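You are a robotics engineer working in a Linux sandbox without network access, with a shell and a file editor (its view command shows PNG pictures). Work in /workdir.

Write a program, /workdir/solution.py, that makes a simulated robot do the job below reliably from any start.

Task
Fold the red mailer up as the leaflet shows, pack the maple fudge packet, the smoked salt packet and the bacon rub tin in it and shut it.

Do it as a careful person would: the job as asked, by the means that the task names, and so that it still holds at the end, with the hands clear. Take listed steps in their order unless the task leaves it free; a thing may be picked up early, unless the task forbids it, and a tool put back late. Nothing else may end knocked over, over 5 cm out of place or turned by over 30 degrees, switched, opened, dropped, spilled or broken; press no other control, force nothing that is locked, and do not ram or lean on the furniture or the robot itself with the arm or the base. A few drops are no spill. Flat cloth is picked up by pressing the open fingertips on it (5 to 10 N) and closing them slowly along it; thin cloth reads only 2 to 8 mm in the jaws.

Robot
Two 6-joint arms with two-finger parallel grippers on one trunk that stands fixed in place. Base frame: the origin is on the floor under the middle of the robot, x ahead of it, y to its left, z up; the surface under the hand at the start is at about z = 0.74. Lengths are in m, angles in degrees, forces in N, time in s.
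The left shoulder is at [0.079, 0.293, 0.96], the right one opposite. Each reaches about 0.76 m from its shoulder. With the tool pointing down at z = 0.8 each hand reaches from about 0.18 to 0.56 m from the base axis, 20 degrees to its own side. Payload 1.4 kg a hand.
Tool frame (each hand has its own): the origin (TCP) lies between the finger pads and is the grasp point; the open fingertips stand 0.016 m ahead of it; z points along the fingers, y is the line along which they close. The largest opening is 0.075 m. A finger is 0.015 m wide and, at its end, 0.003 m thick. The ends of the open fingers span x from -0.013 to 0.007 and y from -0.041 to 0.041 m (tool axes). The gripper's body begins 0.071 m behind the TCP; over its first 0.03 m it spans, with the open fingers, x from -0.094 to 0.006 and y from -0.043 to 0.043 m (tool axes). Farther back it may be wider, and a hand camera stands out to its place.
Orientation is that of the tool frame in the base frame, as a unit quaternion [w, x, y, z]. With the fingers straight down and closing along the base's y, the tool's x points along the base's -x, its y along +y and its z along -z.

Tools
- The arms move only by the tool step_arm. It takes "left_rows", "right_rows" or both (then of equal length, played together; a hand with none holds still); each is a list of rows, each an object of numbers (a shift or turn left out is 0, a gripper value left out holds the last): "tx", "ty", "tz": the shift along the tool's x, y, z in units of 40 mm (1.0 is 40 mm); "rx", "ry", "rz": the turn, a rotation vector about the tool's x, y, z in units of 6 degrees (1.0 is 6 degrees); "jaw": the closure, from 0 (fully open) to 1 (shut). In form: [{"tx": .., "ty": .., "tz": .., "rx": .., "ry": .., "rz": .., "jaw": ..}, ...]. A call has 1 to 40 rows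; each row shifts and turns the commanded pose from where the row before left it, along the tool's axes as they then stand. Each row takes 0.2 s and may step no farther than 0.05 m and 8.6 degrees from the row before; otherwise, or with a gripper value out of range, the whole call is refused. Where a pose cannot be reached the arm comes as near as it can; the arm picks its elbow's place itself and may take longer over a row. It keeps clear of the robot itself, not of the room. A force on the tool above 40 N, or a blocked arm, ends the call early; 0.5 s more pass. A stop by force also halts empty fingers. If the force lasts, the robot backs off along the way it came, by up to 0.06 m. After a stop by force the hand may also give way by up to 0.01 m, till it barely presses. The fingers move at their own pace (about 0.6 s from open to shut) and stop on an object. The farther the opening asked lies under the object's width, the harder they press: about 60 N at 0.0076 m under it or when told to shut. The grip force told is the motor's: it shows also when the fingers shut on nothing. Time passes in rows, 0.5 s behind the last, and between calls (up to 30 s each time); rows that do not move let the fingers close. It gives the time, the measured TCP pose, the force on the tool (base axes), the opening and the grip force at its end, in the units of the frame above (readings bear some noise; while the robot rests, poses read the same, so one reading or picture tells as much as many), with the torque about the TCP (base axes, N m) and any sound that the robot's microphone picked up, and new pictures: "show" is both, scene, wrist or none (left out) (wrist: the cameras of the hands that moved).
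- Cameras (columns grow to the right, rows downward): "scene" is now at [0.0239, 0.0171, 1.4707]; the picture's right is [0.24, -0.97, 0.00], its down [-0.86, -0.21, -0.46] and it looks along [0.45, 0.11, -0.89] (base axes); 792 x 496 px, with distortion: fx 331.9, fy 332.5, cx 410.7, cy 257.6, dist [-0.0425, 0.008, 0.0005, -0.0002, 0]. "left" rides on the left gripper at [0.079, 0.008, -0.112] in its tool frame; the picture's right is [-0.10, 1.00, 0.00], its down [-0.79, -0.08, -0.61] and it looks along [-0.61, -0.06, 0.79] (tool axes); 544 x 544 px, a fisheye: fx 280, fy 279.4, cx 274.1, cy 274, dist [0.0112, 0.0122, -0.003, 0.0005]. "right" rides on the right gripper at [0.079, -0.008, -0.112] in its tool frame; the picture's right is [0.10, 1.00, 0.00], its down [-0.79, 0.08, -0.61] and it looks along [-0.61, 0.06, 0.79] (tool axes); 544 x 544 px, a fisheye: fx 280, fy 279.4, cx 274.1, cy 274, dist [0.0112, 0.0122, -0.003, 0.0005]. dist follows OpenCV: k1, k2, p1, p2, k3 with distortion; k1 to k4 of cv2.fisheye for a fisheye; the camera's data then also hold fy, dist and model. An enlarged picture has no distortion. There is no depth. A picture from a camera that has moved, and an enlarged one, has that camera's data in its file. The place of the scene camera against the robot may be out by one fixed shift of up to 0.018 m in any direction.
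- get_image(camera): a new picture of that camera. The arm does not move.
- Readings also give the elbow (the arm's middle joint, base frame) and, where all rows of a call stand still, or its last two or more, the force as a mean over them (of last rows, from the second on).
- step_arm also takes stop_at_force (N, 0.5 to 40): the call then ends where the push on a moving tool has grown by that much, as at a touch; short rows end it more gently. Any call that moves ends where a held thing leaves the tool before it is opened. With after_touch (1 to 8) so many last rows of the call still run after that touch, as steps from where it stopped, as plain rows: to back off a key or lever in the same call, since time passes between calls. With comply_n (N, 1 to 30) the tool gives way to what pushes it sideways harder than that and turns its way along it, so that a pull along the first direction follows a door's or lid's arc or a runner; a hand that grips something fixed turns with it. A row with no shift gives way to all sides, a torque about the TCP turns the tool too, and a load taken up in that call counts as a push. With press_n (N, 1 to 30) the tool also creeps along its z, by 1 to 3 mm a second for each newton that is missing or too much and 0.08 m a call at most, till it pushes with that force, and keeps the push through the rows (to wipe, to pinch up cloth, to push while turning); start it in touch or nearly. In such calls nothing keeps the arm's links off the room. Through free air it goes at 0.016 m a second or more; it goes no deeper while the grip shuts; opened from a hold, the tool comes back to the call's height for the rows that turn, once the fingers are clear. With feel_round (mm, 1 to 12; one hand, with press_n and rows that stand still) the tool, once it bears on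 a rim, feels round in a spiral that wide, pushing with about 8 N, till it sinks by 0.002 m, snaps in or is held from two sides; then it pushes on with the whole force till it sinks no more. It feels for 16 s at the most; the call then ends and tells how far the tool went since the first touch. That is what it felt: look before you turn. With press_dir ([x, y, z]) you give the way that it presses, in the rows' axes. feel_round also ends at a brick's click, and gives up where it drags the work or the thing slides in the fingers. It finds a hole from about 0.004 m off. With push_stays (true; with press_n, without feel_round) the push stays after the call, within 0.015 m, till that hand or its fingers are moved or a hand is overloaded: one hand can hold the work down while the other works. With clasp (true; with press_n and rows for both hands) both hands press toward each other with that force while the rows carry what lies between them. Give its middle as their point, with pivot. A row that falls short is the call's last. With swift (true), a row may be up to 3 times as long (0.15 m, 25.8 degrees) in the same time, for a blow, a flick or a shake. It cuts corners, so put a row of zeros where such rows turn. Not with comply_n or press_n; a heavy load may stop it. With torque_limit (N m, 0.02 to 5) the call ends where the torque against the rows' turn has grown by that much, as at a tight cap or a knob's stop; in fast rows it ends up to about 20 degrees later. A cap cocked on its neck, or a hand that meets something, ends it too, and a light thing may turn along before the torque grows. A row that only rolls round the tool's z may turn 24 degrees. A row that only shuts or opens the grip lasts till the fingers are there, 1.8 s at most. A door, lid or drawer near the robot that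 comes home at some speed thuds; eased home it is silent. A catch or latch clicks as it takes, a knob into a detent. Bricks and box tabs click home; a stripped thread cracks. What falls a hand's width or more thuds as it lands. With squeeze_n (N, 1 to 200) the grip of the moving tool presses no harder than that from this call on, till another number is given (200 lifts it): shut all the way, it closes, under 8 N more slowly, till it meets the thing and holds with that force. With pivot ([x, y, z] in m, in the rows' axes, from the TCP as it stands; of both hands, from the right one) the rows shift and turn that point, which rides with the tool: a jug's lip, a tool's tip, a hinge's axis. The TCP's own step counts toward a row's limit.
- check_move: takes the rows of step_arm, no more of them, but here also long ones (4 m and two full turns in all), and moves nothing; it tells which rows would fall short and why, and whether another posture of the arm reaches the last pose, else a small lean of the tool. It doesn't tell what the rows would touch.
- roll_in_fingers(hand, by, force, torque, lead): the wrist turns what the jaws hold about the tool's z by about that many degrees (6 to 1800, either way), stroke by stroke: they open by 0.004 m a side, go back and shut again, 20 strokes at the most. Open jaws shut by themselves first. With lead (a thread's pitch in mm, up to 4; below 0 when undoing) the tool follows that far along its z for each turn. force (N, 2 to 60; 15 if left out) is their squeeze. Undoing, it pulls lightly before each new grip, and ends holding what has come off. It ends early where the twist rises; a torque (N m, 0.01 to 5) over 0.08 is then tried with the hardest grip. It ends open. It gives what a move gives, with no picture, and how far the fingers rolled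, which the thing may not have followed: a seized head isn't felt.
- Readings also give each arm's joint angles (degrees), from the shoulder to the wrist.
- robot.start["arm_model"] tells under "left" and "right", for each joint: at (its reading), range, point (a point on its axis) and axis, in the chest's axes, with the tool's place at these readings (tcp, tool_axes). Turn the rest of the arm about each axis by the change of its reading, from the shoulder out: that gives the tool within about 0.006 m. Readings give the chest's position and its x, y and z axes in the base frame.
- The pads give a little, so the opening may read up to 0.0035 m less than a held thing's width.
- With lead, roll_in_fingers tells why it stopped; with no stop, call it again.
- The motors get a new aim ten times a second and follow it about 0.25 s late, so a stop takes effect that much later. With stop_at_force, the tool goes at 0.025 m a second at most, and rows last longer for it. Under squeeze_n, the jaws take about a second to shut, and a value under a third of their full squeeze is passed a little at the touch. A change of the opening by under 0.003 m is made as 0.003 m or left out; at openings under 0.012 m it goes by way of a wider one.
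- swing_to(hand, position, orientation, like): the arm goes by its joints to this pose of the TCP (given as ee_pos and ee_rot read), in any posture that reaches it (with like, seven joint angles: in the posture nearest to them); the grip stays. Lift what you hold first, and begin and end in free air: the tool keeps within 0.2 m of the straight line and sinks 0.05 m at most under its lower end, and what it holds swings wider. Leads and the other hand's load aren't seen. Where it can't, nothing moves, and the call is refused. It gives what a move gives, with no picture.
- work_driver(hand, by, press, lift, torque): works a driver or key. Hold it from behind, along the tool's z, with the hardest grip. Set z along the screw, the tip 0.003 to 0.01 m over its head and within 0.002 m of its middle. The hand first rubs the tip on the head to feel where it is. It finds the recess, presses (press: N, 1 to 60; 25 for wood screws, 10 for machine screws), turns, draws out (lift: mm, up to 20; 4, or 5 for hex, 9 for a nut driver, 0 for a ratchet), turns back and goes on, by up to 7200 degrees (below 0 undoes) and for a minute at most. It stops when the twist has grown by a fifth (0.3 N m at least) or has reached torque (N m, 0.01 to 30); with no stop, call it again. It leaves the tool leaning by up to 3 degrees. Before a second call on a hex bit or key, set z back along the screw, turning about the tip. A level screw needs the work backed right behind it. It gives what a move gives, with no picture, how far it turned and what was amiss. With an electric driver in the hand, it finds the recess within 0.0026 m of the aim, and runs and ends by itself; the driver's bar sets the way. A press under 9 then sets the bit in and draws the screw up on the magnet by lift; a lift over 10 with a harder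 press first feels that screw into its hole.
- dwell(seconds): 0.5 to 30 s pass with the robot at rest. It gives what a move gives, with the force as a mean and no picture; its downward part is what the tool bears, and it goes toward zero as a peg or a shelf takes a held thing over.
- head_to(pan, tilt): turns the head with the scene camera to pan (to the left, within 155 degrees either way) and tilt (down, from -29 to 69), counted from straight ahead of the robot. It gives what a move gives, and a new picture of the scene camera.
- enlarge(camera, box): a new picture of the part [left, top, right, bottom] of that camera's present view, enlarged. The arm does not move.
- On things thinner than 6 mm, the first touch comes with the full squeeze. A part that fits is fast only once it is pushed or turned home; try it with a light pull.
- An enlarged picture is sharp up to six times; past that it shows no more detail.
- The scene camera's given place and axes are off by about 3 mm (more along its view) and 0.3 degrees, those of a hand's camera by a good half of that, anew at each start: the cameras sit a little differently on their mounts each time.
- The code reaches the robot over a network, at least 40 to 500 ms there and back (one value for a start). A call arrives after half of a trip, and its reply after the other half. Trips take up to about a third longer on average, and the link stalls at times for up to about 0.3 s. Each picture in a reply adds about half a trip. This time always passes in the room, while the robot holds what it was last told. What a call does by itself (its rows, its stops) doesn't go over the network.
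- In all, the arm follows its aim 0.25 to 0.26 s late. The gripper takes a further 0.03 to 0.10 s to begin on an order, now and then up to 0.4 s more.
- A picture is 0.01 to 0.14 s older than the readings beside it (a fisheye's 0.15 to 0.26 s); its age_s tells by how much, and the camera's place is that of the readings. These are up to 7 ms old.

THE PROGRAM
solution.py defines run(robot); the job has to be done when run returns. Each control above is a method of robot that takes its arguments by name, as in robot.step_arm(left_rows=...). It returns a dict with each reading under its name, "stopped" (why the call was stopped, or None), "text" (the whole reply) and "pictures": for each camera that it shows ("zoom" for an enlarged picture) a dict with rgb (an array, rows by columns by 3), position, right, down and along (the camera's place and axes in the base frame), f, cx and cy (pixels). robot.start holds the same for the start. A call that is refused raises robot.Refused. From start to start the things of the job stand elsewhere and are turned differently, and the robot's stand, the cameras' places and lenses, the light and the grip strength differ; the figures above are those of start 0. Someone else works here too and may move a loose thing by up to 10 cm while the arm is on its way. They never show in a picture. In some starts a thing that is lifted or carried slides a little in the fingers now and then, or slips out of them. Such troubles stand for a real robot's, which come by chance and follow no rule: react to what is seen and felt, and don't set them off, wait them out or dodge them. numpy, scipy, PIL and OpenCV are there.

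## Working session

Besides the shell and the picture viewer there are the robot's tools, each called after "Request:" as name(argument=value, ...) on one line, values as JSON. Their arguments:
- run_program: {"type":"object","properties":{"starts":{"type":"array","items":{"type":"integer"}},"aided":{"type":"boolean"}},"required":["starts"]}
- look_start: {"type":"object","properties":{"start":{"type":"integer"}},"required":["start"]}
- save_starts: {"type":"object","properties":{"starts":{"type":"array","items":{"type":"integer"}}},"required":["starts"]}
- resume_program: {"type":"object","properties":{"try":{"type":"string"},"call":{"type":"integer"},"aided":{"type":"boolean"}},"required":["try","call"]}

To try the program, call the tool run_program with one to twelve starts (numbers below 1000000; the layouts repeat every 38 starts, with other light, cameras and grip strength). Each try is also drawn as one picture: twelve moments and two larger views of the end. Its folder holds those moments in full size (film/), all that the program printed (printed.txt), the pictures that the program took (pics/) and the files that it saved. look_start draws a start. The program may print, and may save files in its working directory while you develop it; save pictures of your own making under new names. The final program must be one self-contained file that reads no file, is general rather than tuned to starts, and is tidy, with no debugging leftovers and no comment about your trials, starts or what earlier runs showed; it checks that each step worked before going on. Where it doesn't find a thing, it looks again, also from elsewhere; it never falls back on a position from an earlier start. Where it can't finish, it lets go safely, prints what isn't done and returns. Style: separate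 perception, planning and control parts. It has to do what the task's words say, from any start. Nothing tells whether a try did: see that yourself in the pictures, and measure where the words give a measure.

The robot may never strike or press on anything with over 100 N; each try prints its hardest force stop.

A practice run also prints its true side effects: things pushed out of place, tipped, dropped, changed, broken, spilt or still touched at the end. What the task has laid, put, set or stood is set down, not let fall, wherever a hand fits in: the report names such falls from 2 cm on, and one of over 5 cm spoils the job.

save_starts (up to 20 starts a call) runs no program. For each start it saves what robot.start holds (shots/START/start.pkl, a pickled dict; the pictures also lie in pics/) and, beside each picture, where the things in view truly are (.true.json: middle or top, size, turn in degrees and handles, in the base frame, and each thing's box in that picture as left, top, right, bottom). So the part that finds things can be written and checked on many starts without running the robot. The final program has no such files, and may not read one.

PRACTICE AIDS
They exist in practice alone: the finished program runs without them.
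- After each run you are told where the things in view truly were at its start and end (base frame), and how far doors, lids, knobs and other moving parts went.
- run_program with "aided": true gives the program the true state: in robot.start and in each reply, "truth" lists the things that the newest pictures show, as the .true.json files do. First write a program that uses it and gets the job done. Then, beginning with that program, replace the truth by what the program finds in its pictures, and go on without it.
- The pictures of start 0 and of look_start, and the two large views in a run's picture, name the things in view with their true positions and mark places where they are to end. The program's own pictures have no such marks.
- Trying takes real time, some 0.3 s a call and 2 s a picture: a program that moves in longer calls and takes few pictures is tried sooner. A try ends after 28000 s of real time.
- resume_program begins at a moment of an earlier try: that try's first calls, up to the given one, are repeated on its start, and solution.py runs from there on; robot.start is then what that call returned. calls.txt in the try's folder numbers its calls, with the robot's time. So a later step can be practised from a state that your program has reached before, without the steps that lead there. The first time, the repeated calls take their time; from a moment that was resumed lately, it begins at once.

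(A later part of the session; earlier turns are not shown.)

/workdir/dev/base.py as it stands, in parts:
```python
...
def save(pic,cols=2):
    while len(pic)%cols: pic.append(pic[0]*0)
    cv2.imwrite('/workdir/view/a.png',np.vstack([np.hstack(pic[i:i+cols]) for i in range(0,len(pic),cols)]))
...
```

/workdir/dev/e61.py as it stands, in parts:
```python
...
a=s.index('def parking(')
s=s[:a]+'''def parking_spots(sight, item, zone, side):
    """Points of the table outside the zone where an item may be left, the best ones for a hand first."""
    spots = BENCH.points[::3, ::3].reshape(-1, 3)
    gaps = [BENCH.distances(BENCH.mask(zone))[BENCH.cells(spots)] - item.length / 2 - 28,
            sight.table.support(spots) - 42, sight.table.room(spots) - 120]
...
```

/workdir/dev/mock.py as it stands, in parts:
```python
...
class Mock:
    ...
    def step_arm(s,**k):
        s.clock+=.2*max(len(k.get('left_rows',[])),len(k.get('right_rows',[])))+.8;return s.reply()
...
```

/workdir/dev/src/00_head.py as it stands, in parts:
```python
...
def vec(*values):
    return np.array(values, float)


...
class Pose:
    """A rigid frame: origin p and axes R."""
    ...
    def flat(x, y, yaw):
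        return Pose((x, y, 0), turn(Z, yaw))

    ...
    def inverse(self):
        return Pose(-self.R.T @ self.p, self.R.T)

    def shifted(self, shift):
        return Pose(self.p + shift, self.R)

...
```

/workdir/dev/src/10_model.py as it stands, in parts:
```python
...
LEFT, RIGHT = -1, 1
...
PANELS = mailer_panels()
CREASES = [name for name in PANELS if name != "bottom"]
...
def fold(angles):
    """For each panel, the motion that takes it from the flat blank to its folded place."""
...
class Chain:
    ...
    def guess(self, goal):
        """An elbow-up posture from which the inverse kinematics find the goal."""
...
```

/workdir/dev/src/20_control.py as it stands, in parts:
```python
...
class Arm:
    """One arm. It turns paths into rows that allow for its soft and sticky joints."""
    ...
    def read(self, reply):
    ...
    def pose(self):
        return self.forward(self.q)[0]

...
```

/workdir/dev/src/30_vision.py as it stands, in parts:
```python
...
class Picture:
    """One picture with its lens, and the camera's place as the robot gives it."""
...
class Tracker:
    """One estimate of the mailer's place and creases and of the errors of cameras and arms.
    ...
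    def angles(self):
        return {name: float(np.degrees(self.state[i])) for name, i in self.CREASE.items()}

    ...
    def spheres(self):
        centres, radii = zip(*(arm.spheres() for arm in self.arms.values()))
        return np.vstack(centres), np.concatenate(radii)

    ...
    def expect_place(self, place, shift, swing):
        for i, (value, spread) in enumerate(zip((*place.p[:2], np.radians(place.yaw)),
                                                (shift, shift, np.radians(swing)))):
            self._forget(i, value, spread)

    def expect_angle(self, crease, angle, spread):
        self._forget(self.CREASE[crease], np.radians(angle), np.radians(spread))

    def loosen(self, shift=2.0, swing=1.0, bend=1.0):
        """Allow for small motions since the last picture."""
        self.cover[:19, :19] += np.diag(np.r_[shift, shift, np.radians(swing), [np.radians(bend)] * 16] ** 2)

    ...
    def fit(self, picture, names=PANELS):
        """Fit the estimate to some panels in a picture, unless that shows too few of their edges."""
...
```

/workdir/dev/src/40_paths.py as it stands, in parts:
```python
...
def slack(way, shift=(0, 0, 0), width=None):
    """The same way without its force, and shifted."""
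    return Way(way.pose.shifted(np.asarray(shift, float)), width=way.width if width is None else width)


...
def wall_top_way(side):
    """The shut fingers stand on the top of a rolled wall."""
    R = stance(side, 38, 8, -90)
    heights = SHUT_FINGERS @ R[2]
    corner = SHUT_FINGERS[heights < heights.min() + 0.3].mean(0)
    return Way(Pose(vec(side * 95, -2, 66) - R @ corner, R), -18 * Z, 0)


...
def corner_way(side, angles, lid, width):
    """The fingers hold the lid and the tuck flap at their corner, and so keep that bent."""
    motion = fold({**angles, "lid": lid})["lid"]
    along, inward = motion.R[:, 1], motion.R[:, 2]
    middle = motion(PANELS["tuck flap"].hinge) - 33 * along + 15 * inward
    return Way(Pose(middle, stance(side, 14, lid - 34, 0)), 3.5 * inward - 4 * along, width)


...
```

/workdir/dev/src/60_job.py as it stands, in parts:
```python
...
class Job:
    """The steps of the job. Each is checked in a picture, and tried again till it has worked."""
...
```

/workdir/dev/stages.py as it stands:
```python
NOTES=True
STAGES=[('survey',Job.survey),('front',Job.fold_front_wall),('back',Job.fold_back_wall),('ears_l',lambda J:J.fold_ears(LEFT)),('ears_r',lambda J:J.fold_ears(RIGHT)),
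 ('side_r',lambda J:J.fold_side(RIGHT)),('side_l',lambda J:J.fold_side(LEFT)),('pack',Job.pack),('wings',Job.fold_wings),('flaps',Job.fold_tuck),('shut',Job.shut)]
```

View /tmp/a.png

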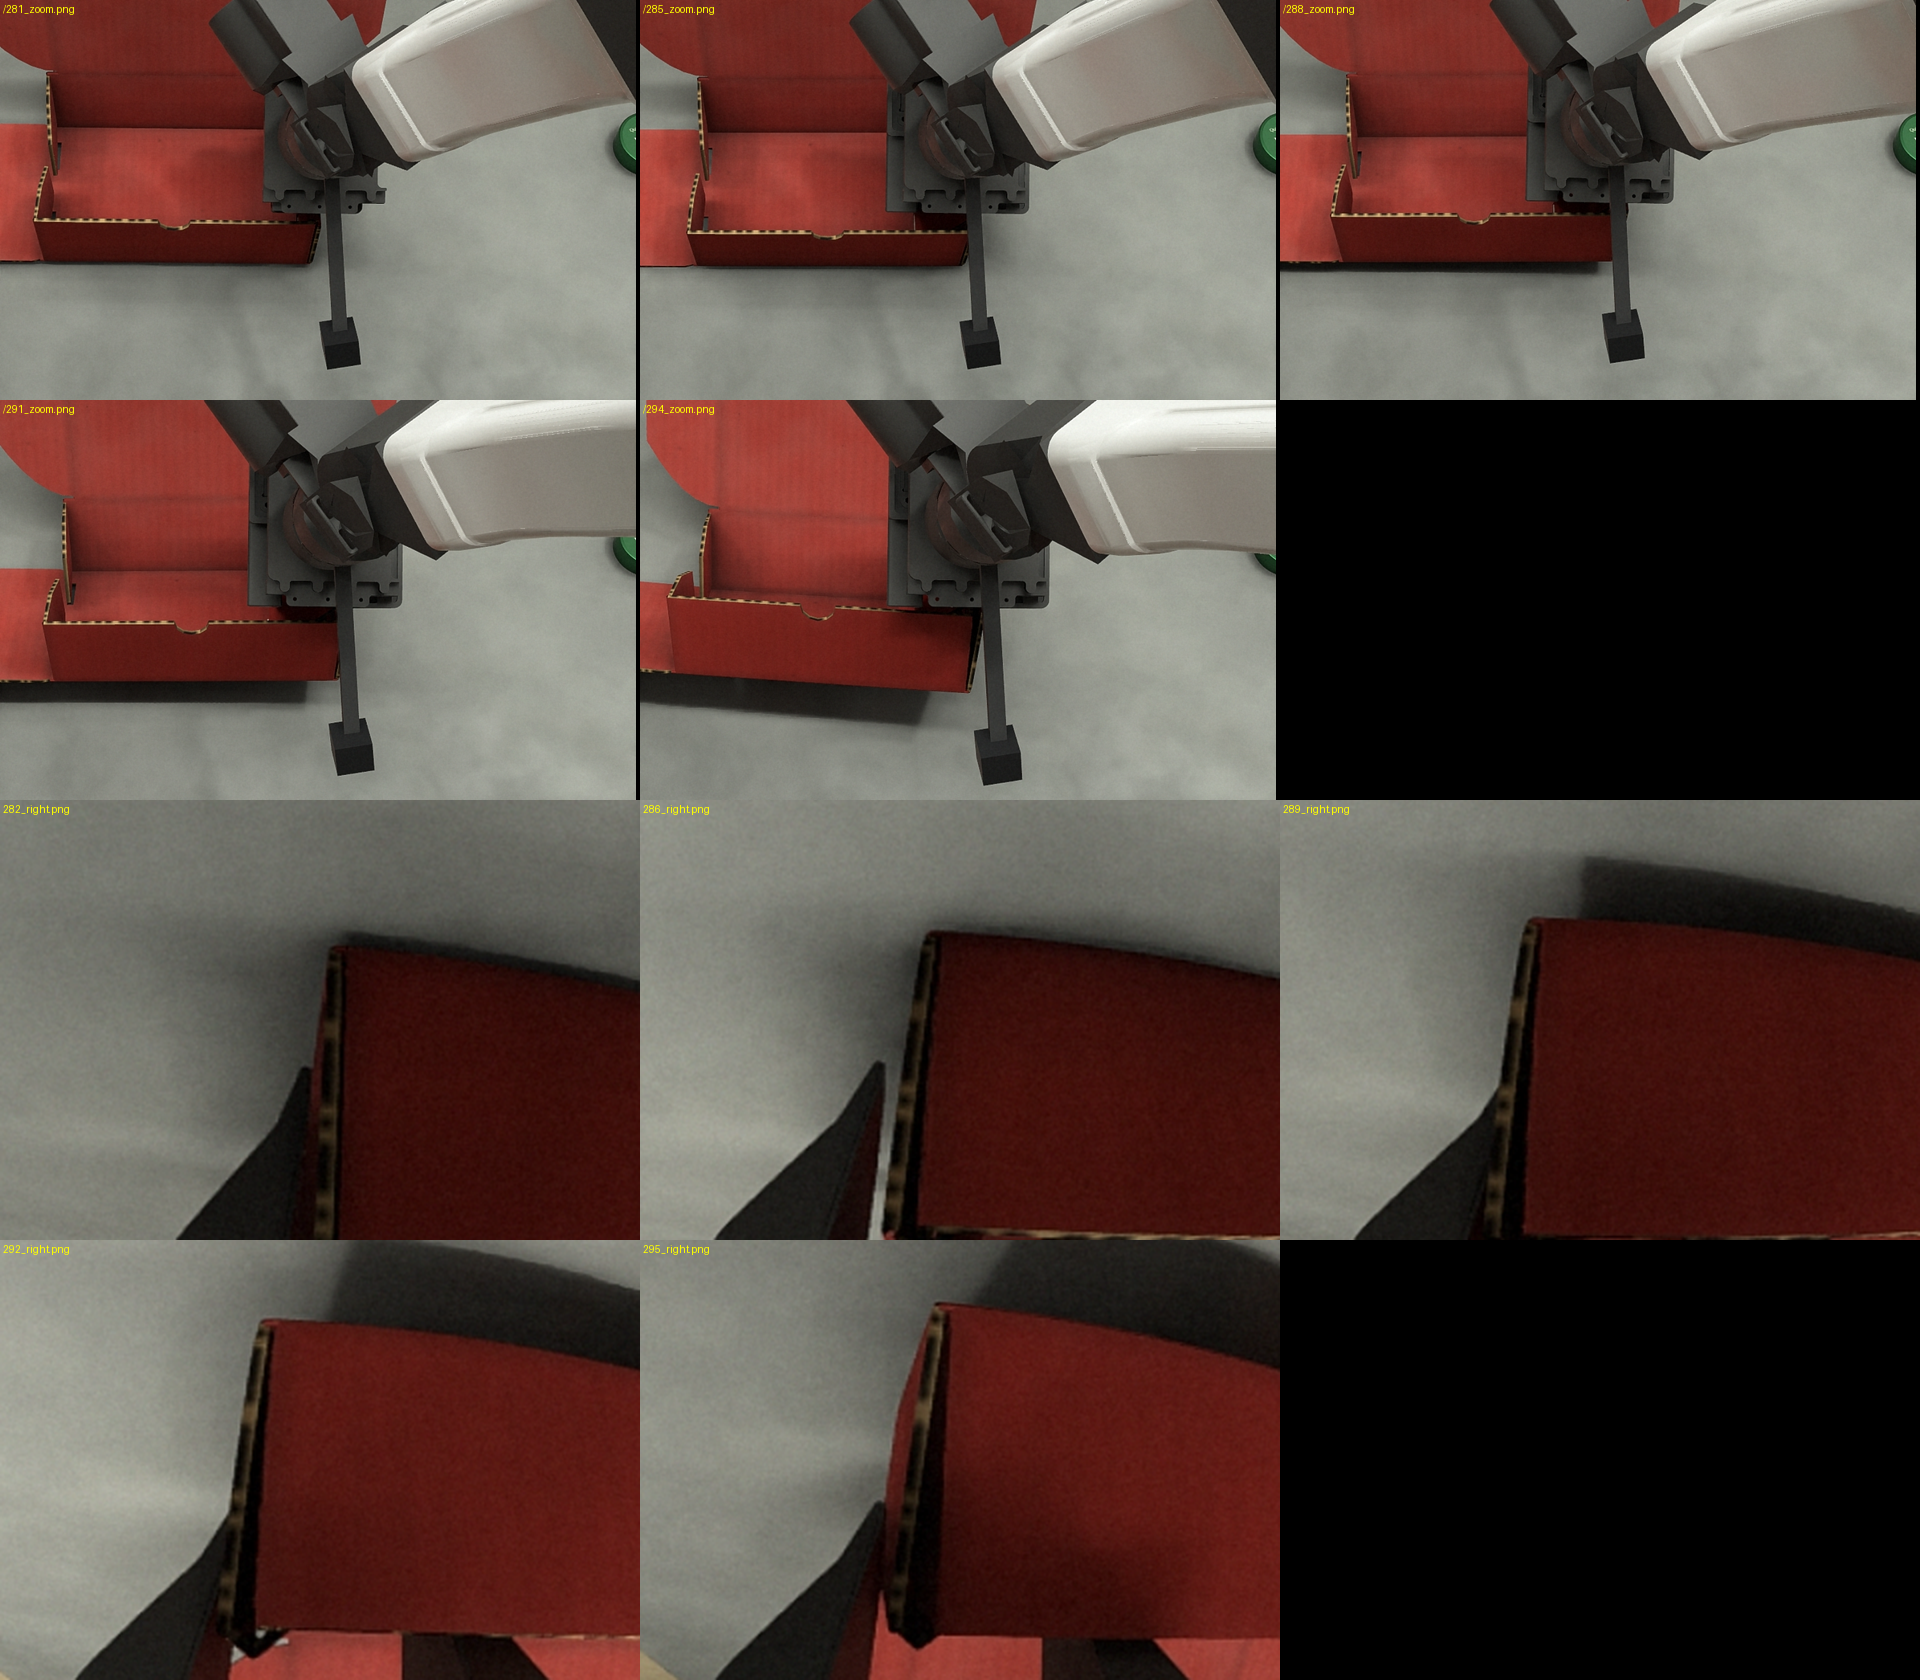

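```bash
cd /workdir; cat runs/077_start780/printed.txt; python3 - <<'EOF'
from PIL import Image, ImageDraw
import glob
sel=[(760,'500'),(761,'443'),(762,'467'),(764,'468'),(767,'472'),(769,'468'),(777,'457')]
for r in (780,783,794):
    fs=sorted(glob.glob(f'/workdir/runs/077_start{r}/pics/*.png')); print(r,[f.split('/')[-1][:-4] for f in fs[-7:]])
    L=[f for f in fs if 'left' in f]
    sel+= [(r,L[-3][-12:-9])] if r==780 else [(r,L[-2][-12:-9])]
sel+=[(780,[f for f in sorted(glob.glob('/workdir/runs/077_start780/pics/*left.png'))][-2][-12:-9]),(760,'510')]
W=Image.new('RGB',(4*440,3*400))
for i,(r,n) in enumerate(sel):
    im=Image.open(f'/workdir/runs/077_start{r}/pics/{n}_left.png').convert('RGB').crop((130,90,544,466)).resize((440,400),Image.LANCZOS); ImageDraw.Draw(im).text((3,3),f'{r} {n}',fill='yellow'); W.paste(im,(i%4*440,i//4*400))
W.save('/tmp/b.png')
EOF
```

```text
While trying to pack the maple fudge packet: something went out of the fingers
The mailer is folded, packed and shut.
780 ['484_right', '489_left', '493_left', '495_left', '505_left', '509_right', '515_left']
783 ['502_scene', '504_left', '507_right', '515_zoom', '517_right', '522_left', '532_left']
794 ['421_left', '424_right', '432_zoom', '434_right', '441_left', '445_left', '456_left']
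```

View /tmp/b.png

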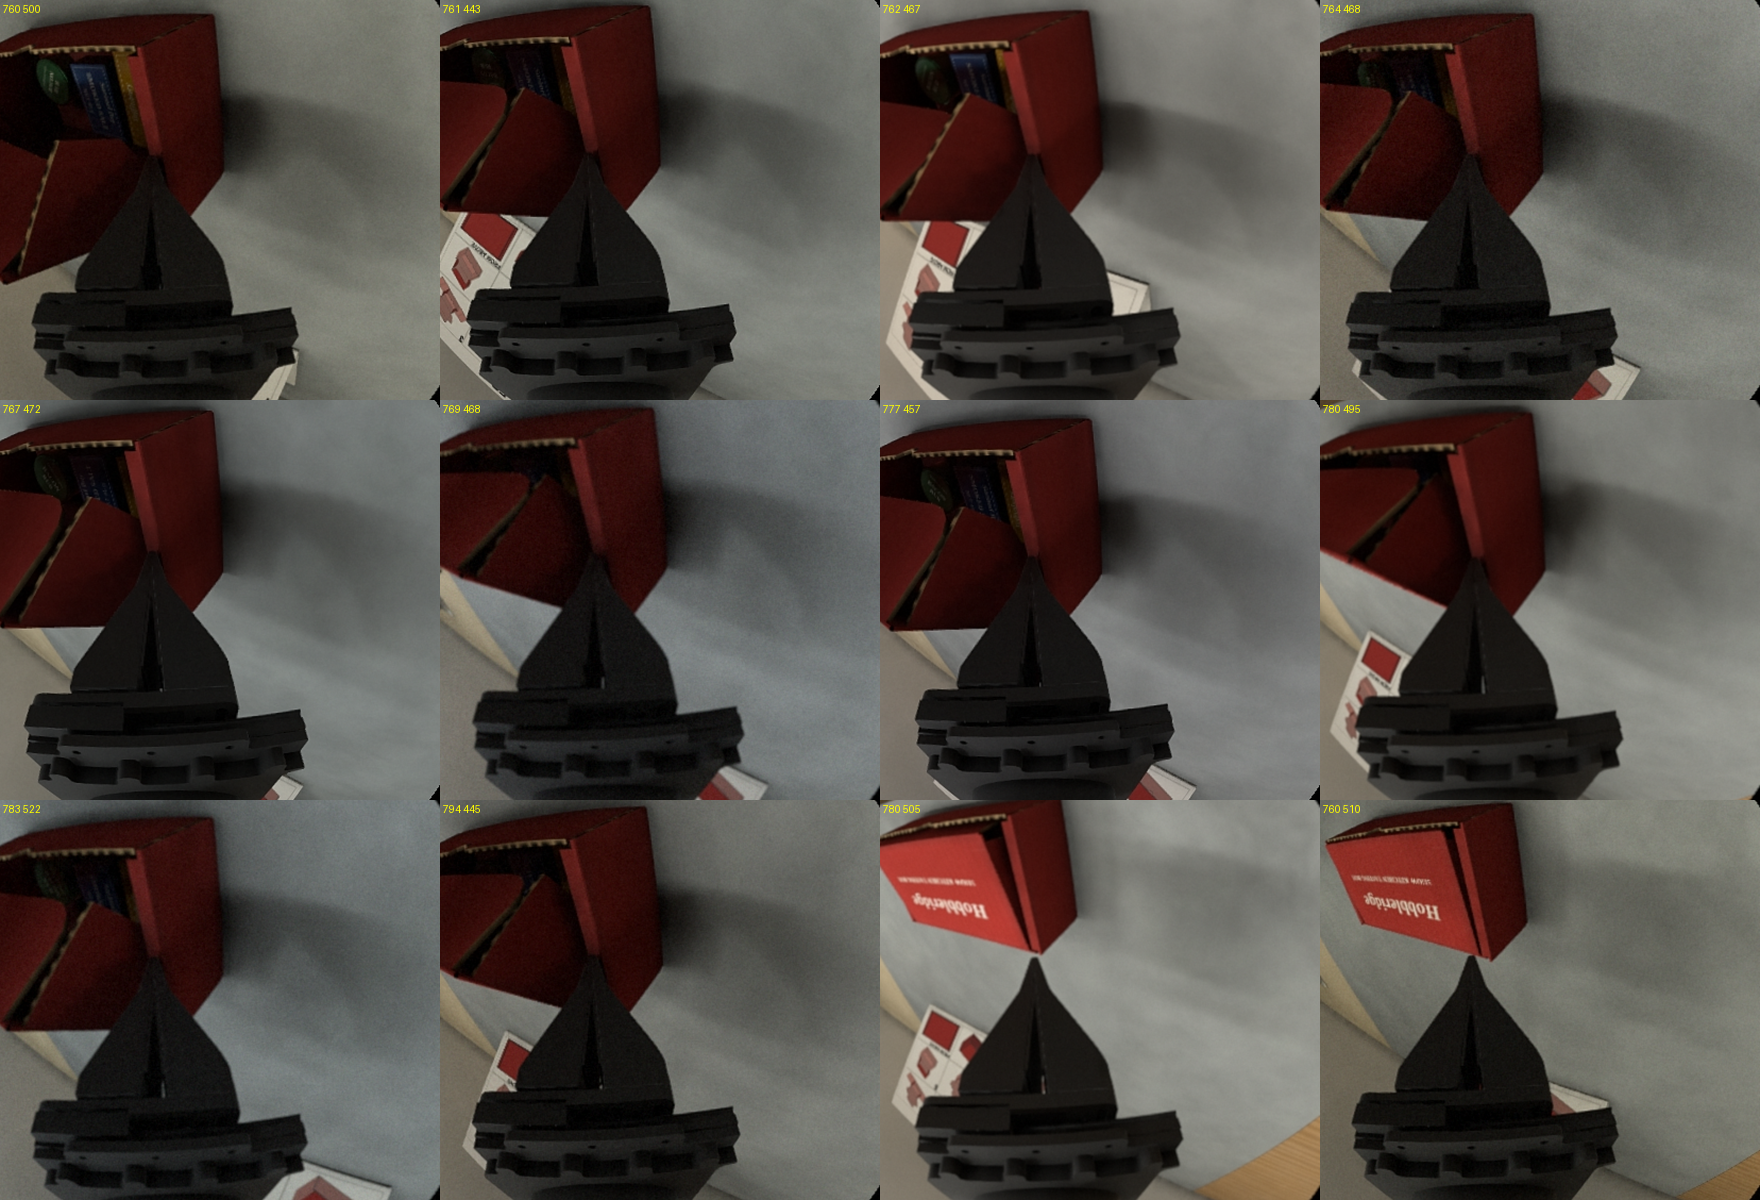

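```bash
cd /workdir/dev; cat > j5.py <<'EOF'
import sys; sys.argv=['x']
exec(open('mock.py').read())
from scipy.optimize import fsolve
from PIL import Image
def state(lidplan,width,dy,dz):
    w=corner_way(RIGHT,{**{c:0 for c in CREASES},'back wall':90},lidplan,width); P=w.pose.shifted(vec(0,dy,dz))
    s=np.sign(P.R[1,1]); far=P(vec(0,s*width/2,0)); near=P(vec(0,-s*width/2,0))
    def f(v):
        m=fold({**{c:0 for c in CREASES},'back wall':90,'lid':v[0],'tuck flap':v[1]})
        return [m['lid'].inverse()(far)[2],m['tuck flap'].inverse()(near)[2]]
    v=fsolve(f,[45,115]); m=fold({**{c:0 for c in CREASES},'back wall':90,'lid':v[0],'tuck flap':v[1]})
    return '%3.0f/%3.0f(%2.0f)'%(v[0],v[1],m['tuck flap'].inverse()(near)[1]-PANELS['tuck flap'].hinge[1])
print('widths 48 42 37 33 27 21')
for dy,dz in ((0,0),(-10,0),(-15,-2),(-15,5),(-10,-6),(0,-8),(8,-8),(10,-15),(0,-15),(10,0)):
    print((dy,dz),*[state(39,w,dy,dz) for w in (48,42,37,33,27,21)], '| 56:',state(50,42,dy,dz),state(50,33,dy,dz))
def load(run,n,cam='scene'):
    d=json.load(open(f'../runs/{run}/pics/{n}.json')); d['rgb']=np.array(Image.open(f'../runs/{run}/pics/{n}.png').convert('RGB')); d.setdefault('f',d.get('fx'))
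    return Picture(cam,d)
J=Job(Mock('0')); t=J.tracker; s=J.robot.start
mount=Arm('left',s).reading.inverse()@Picture('left',s['pictures']['left']).given
for run,n,guesses in (('760','500',[(l,k) for l in (30,38) for k in (125,140,155)]),('762','467',[(45,125),(50,115)]),('780','495',[(62,105),(56,110)]),('780','505',[(80,90),(90,90)]),('780','515',[(90,90)]),('760','510',[(90,90),(84,90)]),('762','477',[(90,90),(84,90)]),('783','532',[(90,90),(84,90)]),('761','455',[(90,90),(84,90)])):
    p=load('077_start'+run,n+'_left'); rd=p.given@mount.inverse(); a=J.body.arms['left']; a.q=a.chain.inverse(rd,a.chain.guess(rd))[0]; a.width=0
    t.spheres=lambda:a.spheres()
    way=wall_top_way(LEFT); way=slack(way,60*Z+LEFT*50*X) if guesses[0][0]>=80 else way
    P=rd@way.pose.inverse(); out=[]
    for l,k in guesses:
        t.state[:]=0; t.cover=Tracker(J.body.arms).cover; t.expect_place(Pose.flat(*P.p[:2],P.yaw),5,1); t.cover[t.SCENE,t.SCENE]=np.diag([6,6,8,.04,.04,.04])**2
        for c in CREASES: t.expect_angle(c,90,1.5)
        t.expect_angle('lid',l,6); t.expect_angle('tuck flap',k,10)
        for c in('left lid wing','right lid wing'): t.expect_angle(c,95,4)
        t.fit(p); t.loosen(2,1,1); ok=t.fit(p); out.append('%s %.2f bw%.0f l%.1f t%.0f w%.0f'%(ok,t.share,t.angles['back wall'],t.angles['lid'],t.angles['tuck flap'],t.angles['left lid wing']))
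    print(run,n,out)
EOF
python j5.py
```

```text
widths 48 42 37 33 27 21
(0, 0)  36/120(45)  38/125(40)  40/129(36)  41/134(34)  43/143(31)  45/152(29) | 56:  49/125(40)  52/134(34)
(-10, 0)  43/108(38)  44/113(33)  46/118(29)  47/123(27)  49/132(23)  50/144(21) | 56:  54/111(33)  57/121(26)
(-15, -2)  47/102(35)  48/106(30)  50/111(26)  51/117(24)  52/127(20)  54/140(18) | 56:  58/104(30)  60/113(23)
(-15, 5)  43/ 98(37)  44/101(31)  46/104(27)  47/108(24)  48/117(20)  50/129(16) | 56:  54/100(32)  56/107(24)
(-10, -6)  46/112(37)  48/118(32)  50/123(29)  51/129(27)  52/139(24)  54/150(23) | 56:  58/114(31)  61/126(26)
(0, -8)  41/125(45)  43/130(40)  45/136(37)  46/140(35)  48/149(33)  50/158(32) | 56:  55/129(39)  58/139(33)
(8, -8)  34/131(53)  37/136(48)  39/141(45)  41/145(43)  43/152(40)  45/160(39) | 56:  50/136(46)  54/145(41)
(10, -15)  37/136(55)  40/141(51)  42/146(48)  44/150(46)  47/157(44)  49/163(44) | 56:  55/140(47)  59/150(43)
(0, -15)  46/129(44)  48/135(40)  50/141(37)  51/146(36)  53/154(35)  55/162(34) | 56:  61/132(37)  64/144(33)
(10, 0)  28/129(54)  30/133(49)  33/137(45)  34/141(42)  37/148(39)  39/156(37) | 56:  43/134(48)  47/142(42)
760 500 ['True 0.74 bw91 l31.1 t137 w94', 'True 0.74 bw91 l31.2 t137 w94', 'True 0.74 bw91 l31.3 t138 w94', 'True 0.74 bw91 l31.7 t137 w94', 'True 0.74 bw91 l31.8 t138 w94', 'True 0.74 bw91 l31.9 t138 w94']
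762 467 ['True 0.80 bw91 l43.5 t124 w95', 'True 0.80 bw91 l43.8 t124 w95']
780 495 ['True 0.84 bw90 l58.6 t110 w95', 'True 0.85 bw90 l58.3 t111 w95']
780 505 ['True 0.85 bw89 l81.2 t108 w95', 'True 0.87 bw89 l81.3 t91 w95']
780 515 ['True 0.80 bw89 l90.4 t91 w95']
760 510 ['True 0.83 bw90 l91.6 t90 w95', 'True 0.88 bw91 l85.7 t89 w95']
762 477 ['True 0.86 bw91 l93.5 t90 w95', 'True 0.87 bw90 l86.8 t88 w95']
783 532 ['True 0.82 bw89 l88.4 t90 w95', 'True 0.86 bw90 l86.6 t88 w95']
761 455 ['True 0.86 bw91 l91.1 t92 w95', 'True 0.90 bw91 l86.6 t90 w95']
```

```bash
cd /workdir; cat > solution.py <<'EOF'
import numpy as np
def run(robot):
    def show(r, tag):
        print(tag, r['clock'], r['left_ee_pos'], r['left_contact_force'], r['right_ee_pos'], r.get('stopped')); return r
    r=show(robot.step_arm(left_rows=[{'tz':.8,'jaw':1}]*5+[{'tz':.3}]*8+[{}]*3), 'pressed')
    for i in range(2):
        r=show(robot.swing_to(hand='right', position=r['right_ee_pos'], orientation=r['right_ee_rot'], like=r['right_joint angles']), 'swing')
    r=show(robot.step_arm(right_rows=[{'tx':.2}]*2+[{}]*2), 'right moved')
    r=show(robot.swing_to(hand='left', position=r['left_ee_pos'], orientation=r['left_ee_rot'], like=r['left_joint angles']), 'swing left'); print(r['text'][:300])
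    r=show(robot.step_arm(left_rows=[{'tz':-.5}]*2+[{}]*2), 'up 40')
EOF
```

```text
(no output)
```

Request:
run_program(starts=[0], aided=true)

```text
start 0: the program ran to its end; ended at 9 s after 6 calls; force stops 0; side effects: none; picture: runs/079_start0/film.png
truly, at the start (base frame, m): red mailer middle [0.306, -0.05, 0.741], turned -80.0 degrees; maple fudge packet middle [0.357, 0.304, 0.749], turned 168.0 degrees; red mailer inside top [0.31, -0.049, 0.743], turned -80.0 degrees; smoked salt packet middle [0.566, 0.141, 0.749], turned 49.0 degrees; bacon rub tin middle [0.506, -0.276, 0.749], turned 109.0 degrees; red mailer right outer wall middle [0.329, -0.178, 0.741], turned to -0.0 degrees (shut 90.0, open 0.0); red mailer right back ear middle [0.412, -0.153, 0.741], turned to 0.0 degrees (shut 90.0, open 0.0); red mailer right wall top middle [0.335, -0.212, 0.741], turned to 0.0 degrees (shut 90.0, open 0.0); red mailer right inner wall middle [0.341, -0.246, 0.741], turned to 0.0 degrees (shut 90.0, open 0.0); red mailer left inner wall middle [0.27, 0.146, 0.741], turned to 0.0 degrees (shut 90.0, open 0.0); red mailer left back ear middle [0.37, 0.083, 0.741], turned to 0.0 degrees (shut 90.0, open 0.0); red mailer left wall top middle [0.276, 0.112, 0.741], turned to 0.0 degrees (shut 90.0, open 0.0); red mailer right front ear middle [0.242, -0.184, 0.741], turned to -0.0 degrees (shut 90.0, open 0.0); red mailer back wall middle [0.393, -0.034, 0.741], turned to -0.0 degrees (shut 90.0, open 0.0); red mailer left outer wall middle [0.283, 0.078, 0.741], turned to -0.0 degrees (shut 90.0, open 0.0); red mailer left lid wing middle [0.458, 0.089, 0.741], turned to 0.0 degrees (shut 90.0, open 0.0)
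truly, at the end (base frame, m): red mailer middle [0.306, -0.05, 0.741], turned -80.0 degrees; maple fudge packet middle [0.357, 0.304, 0.749], turned 168.0 degrees; red mailer inside top [0.31, -0.049, 0.743], turned -80.0 degrees; smoked salt packet middle [0.566, 0.141, 0.749], turned 49.0 degrees; bacon rub tin middle [0.506, -0.276, 0.749], turned 109.0 degrees; red mailer left inner wall middle [0.27, 0.146, 0.741], turned to 0.0 degrees (shut 90.0, open 0.0); red mailer left back ear middle [0.37, 0.083, 0.741], turned to 0.0 degrees (shut 90.0, open 0.0); red mailer left wall top middle [0.276, 0.112, 0.741], turned to 0.0 degrees (shut 90.0, open 0.0); red mailer left outer wall middle [0.283, 0.078, 0.741], turned to -0.0 degrees (shut 90.0, open 0.0); red mailer left lid wing middle [0.458, 0.089, 0.741], turned to 0.0 degrees (shut 90.0, open 0.0); red mailer left front ear middle [0.199, 0.053, 0.741], turned to -0.0 degrees (shut 90.0, open 0.0); red mailer right outer wall middle [0.329, -0.178, 0.741], turned to -0.0 degrees (shut 90.0, open 0.0); red mailer right wall top middle [0.335, -0.212, 0.741], turned to 0.0 degrees (shut 90.0, open 0.0); red mailer right back ear middle [0.412, -0.153, 0.741], turned to 0.0 degrees (shut 90.0, open 0.0); red mailer back wall middle [0.393, -0.034, 0.741], turned to -0.0 degrees (shut 90.0, open 0.0); red mailer right inner wall middle [0.341, -0.246, 0.741], turned to 0.0 degrees (shut 90.0, open 0.0)
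truly, parts that move: red mailer right outer wall turns from 90 (shut) to 0 (open) degrees: -0 at the start, -0 to -0 on the way, -0 at the end; red mailer right back ear turns from 90 (shut) to 0 (open) degrees: 0 at the start, 0 to 0 on the way, 0 at the end; red mailer right wall top turns from 90 (shut) to 0 (open) degrees: 0 at the start, 0 to 0 on the way, 0 at the end; red mailer right inner wall turns from 90 (shut) to 0 (open) degrees: 0 at the start, 0 to 0 on the way, 0 at the end; red mailer left inner wall turns from 90 (shut) to 0 (open) degrees: 0 at the start, 0 to 0 on the way, 0 at the end; red mailer left back ear turns from 90 (shut) to 0 (open) degrees: 0 at the start, 0 to 0 on the way, 0 at the end; red mailer left wall top turns from 90 (shut) to 0 (open) degrees: 0 at the start, 0 to 0 on the way, 0 at the end; red mailer right front ear turns from 90 (shut) to 0 (open) degrees: -0 at the start, -0 to -0 on the way, -0 at the end
pressed 3.8 [0.3603, 0.1726, 0.7478] [-3.9, 1.4, 33.8] [0.3588, -0.1612, 0.9495] None
swing 4.6 [0.3603, 0.1726, 0.7479] [-3.3, 1.9, 32.7] [0.3588, -0.1612, 0.9495] None
swing 5.4 [0.3603, 0.1726, 0.7479] [-4.0, 2.2, 33.5] [0.3588, -0.1611, 0.9495] None
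right moved 6.8 [0.3603, 0.1726, 0.7479] [-2.9, 1.7, 33.2] [0.3446, -0.1639, 0.9469] None
swing left 7.7 [0.3621, 0.171, 0.7552] [1.3, -0.7, 6.7] [0.3446, -0.1639, 0.9468] None
clock: 7.7
left_ee_pos: [0.3621, 0.171, 0.7552]
left_ee_rot: [-0.006, 0.006, 1.0, 0.0]
left_contact_force: [1.3, -0.7, 6.7]
left_wrist_torque: [0.02, -0.04, -0.01]
left_width: 0.0
left_grip_force: 45.6
left_joint angles: [20.4, 39.0, 0.0, 107.2, 34.5, 89.8, 19.7]
left_elbow: [0.2352, 0.2351, 1.165]

up 40 9.1 [0.3547, 0.1737, 0.7777] [-1.0, 0.3, -3.8] [0.3445, -0.1639, 0.9468] None
```

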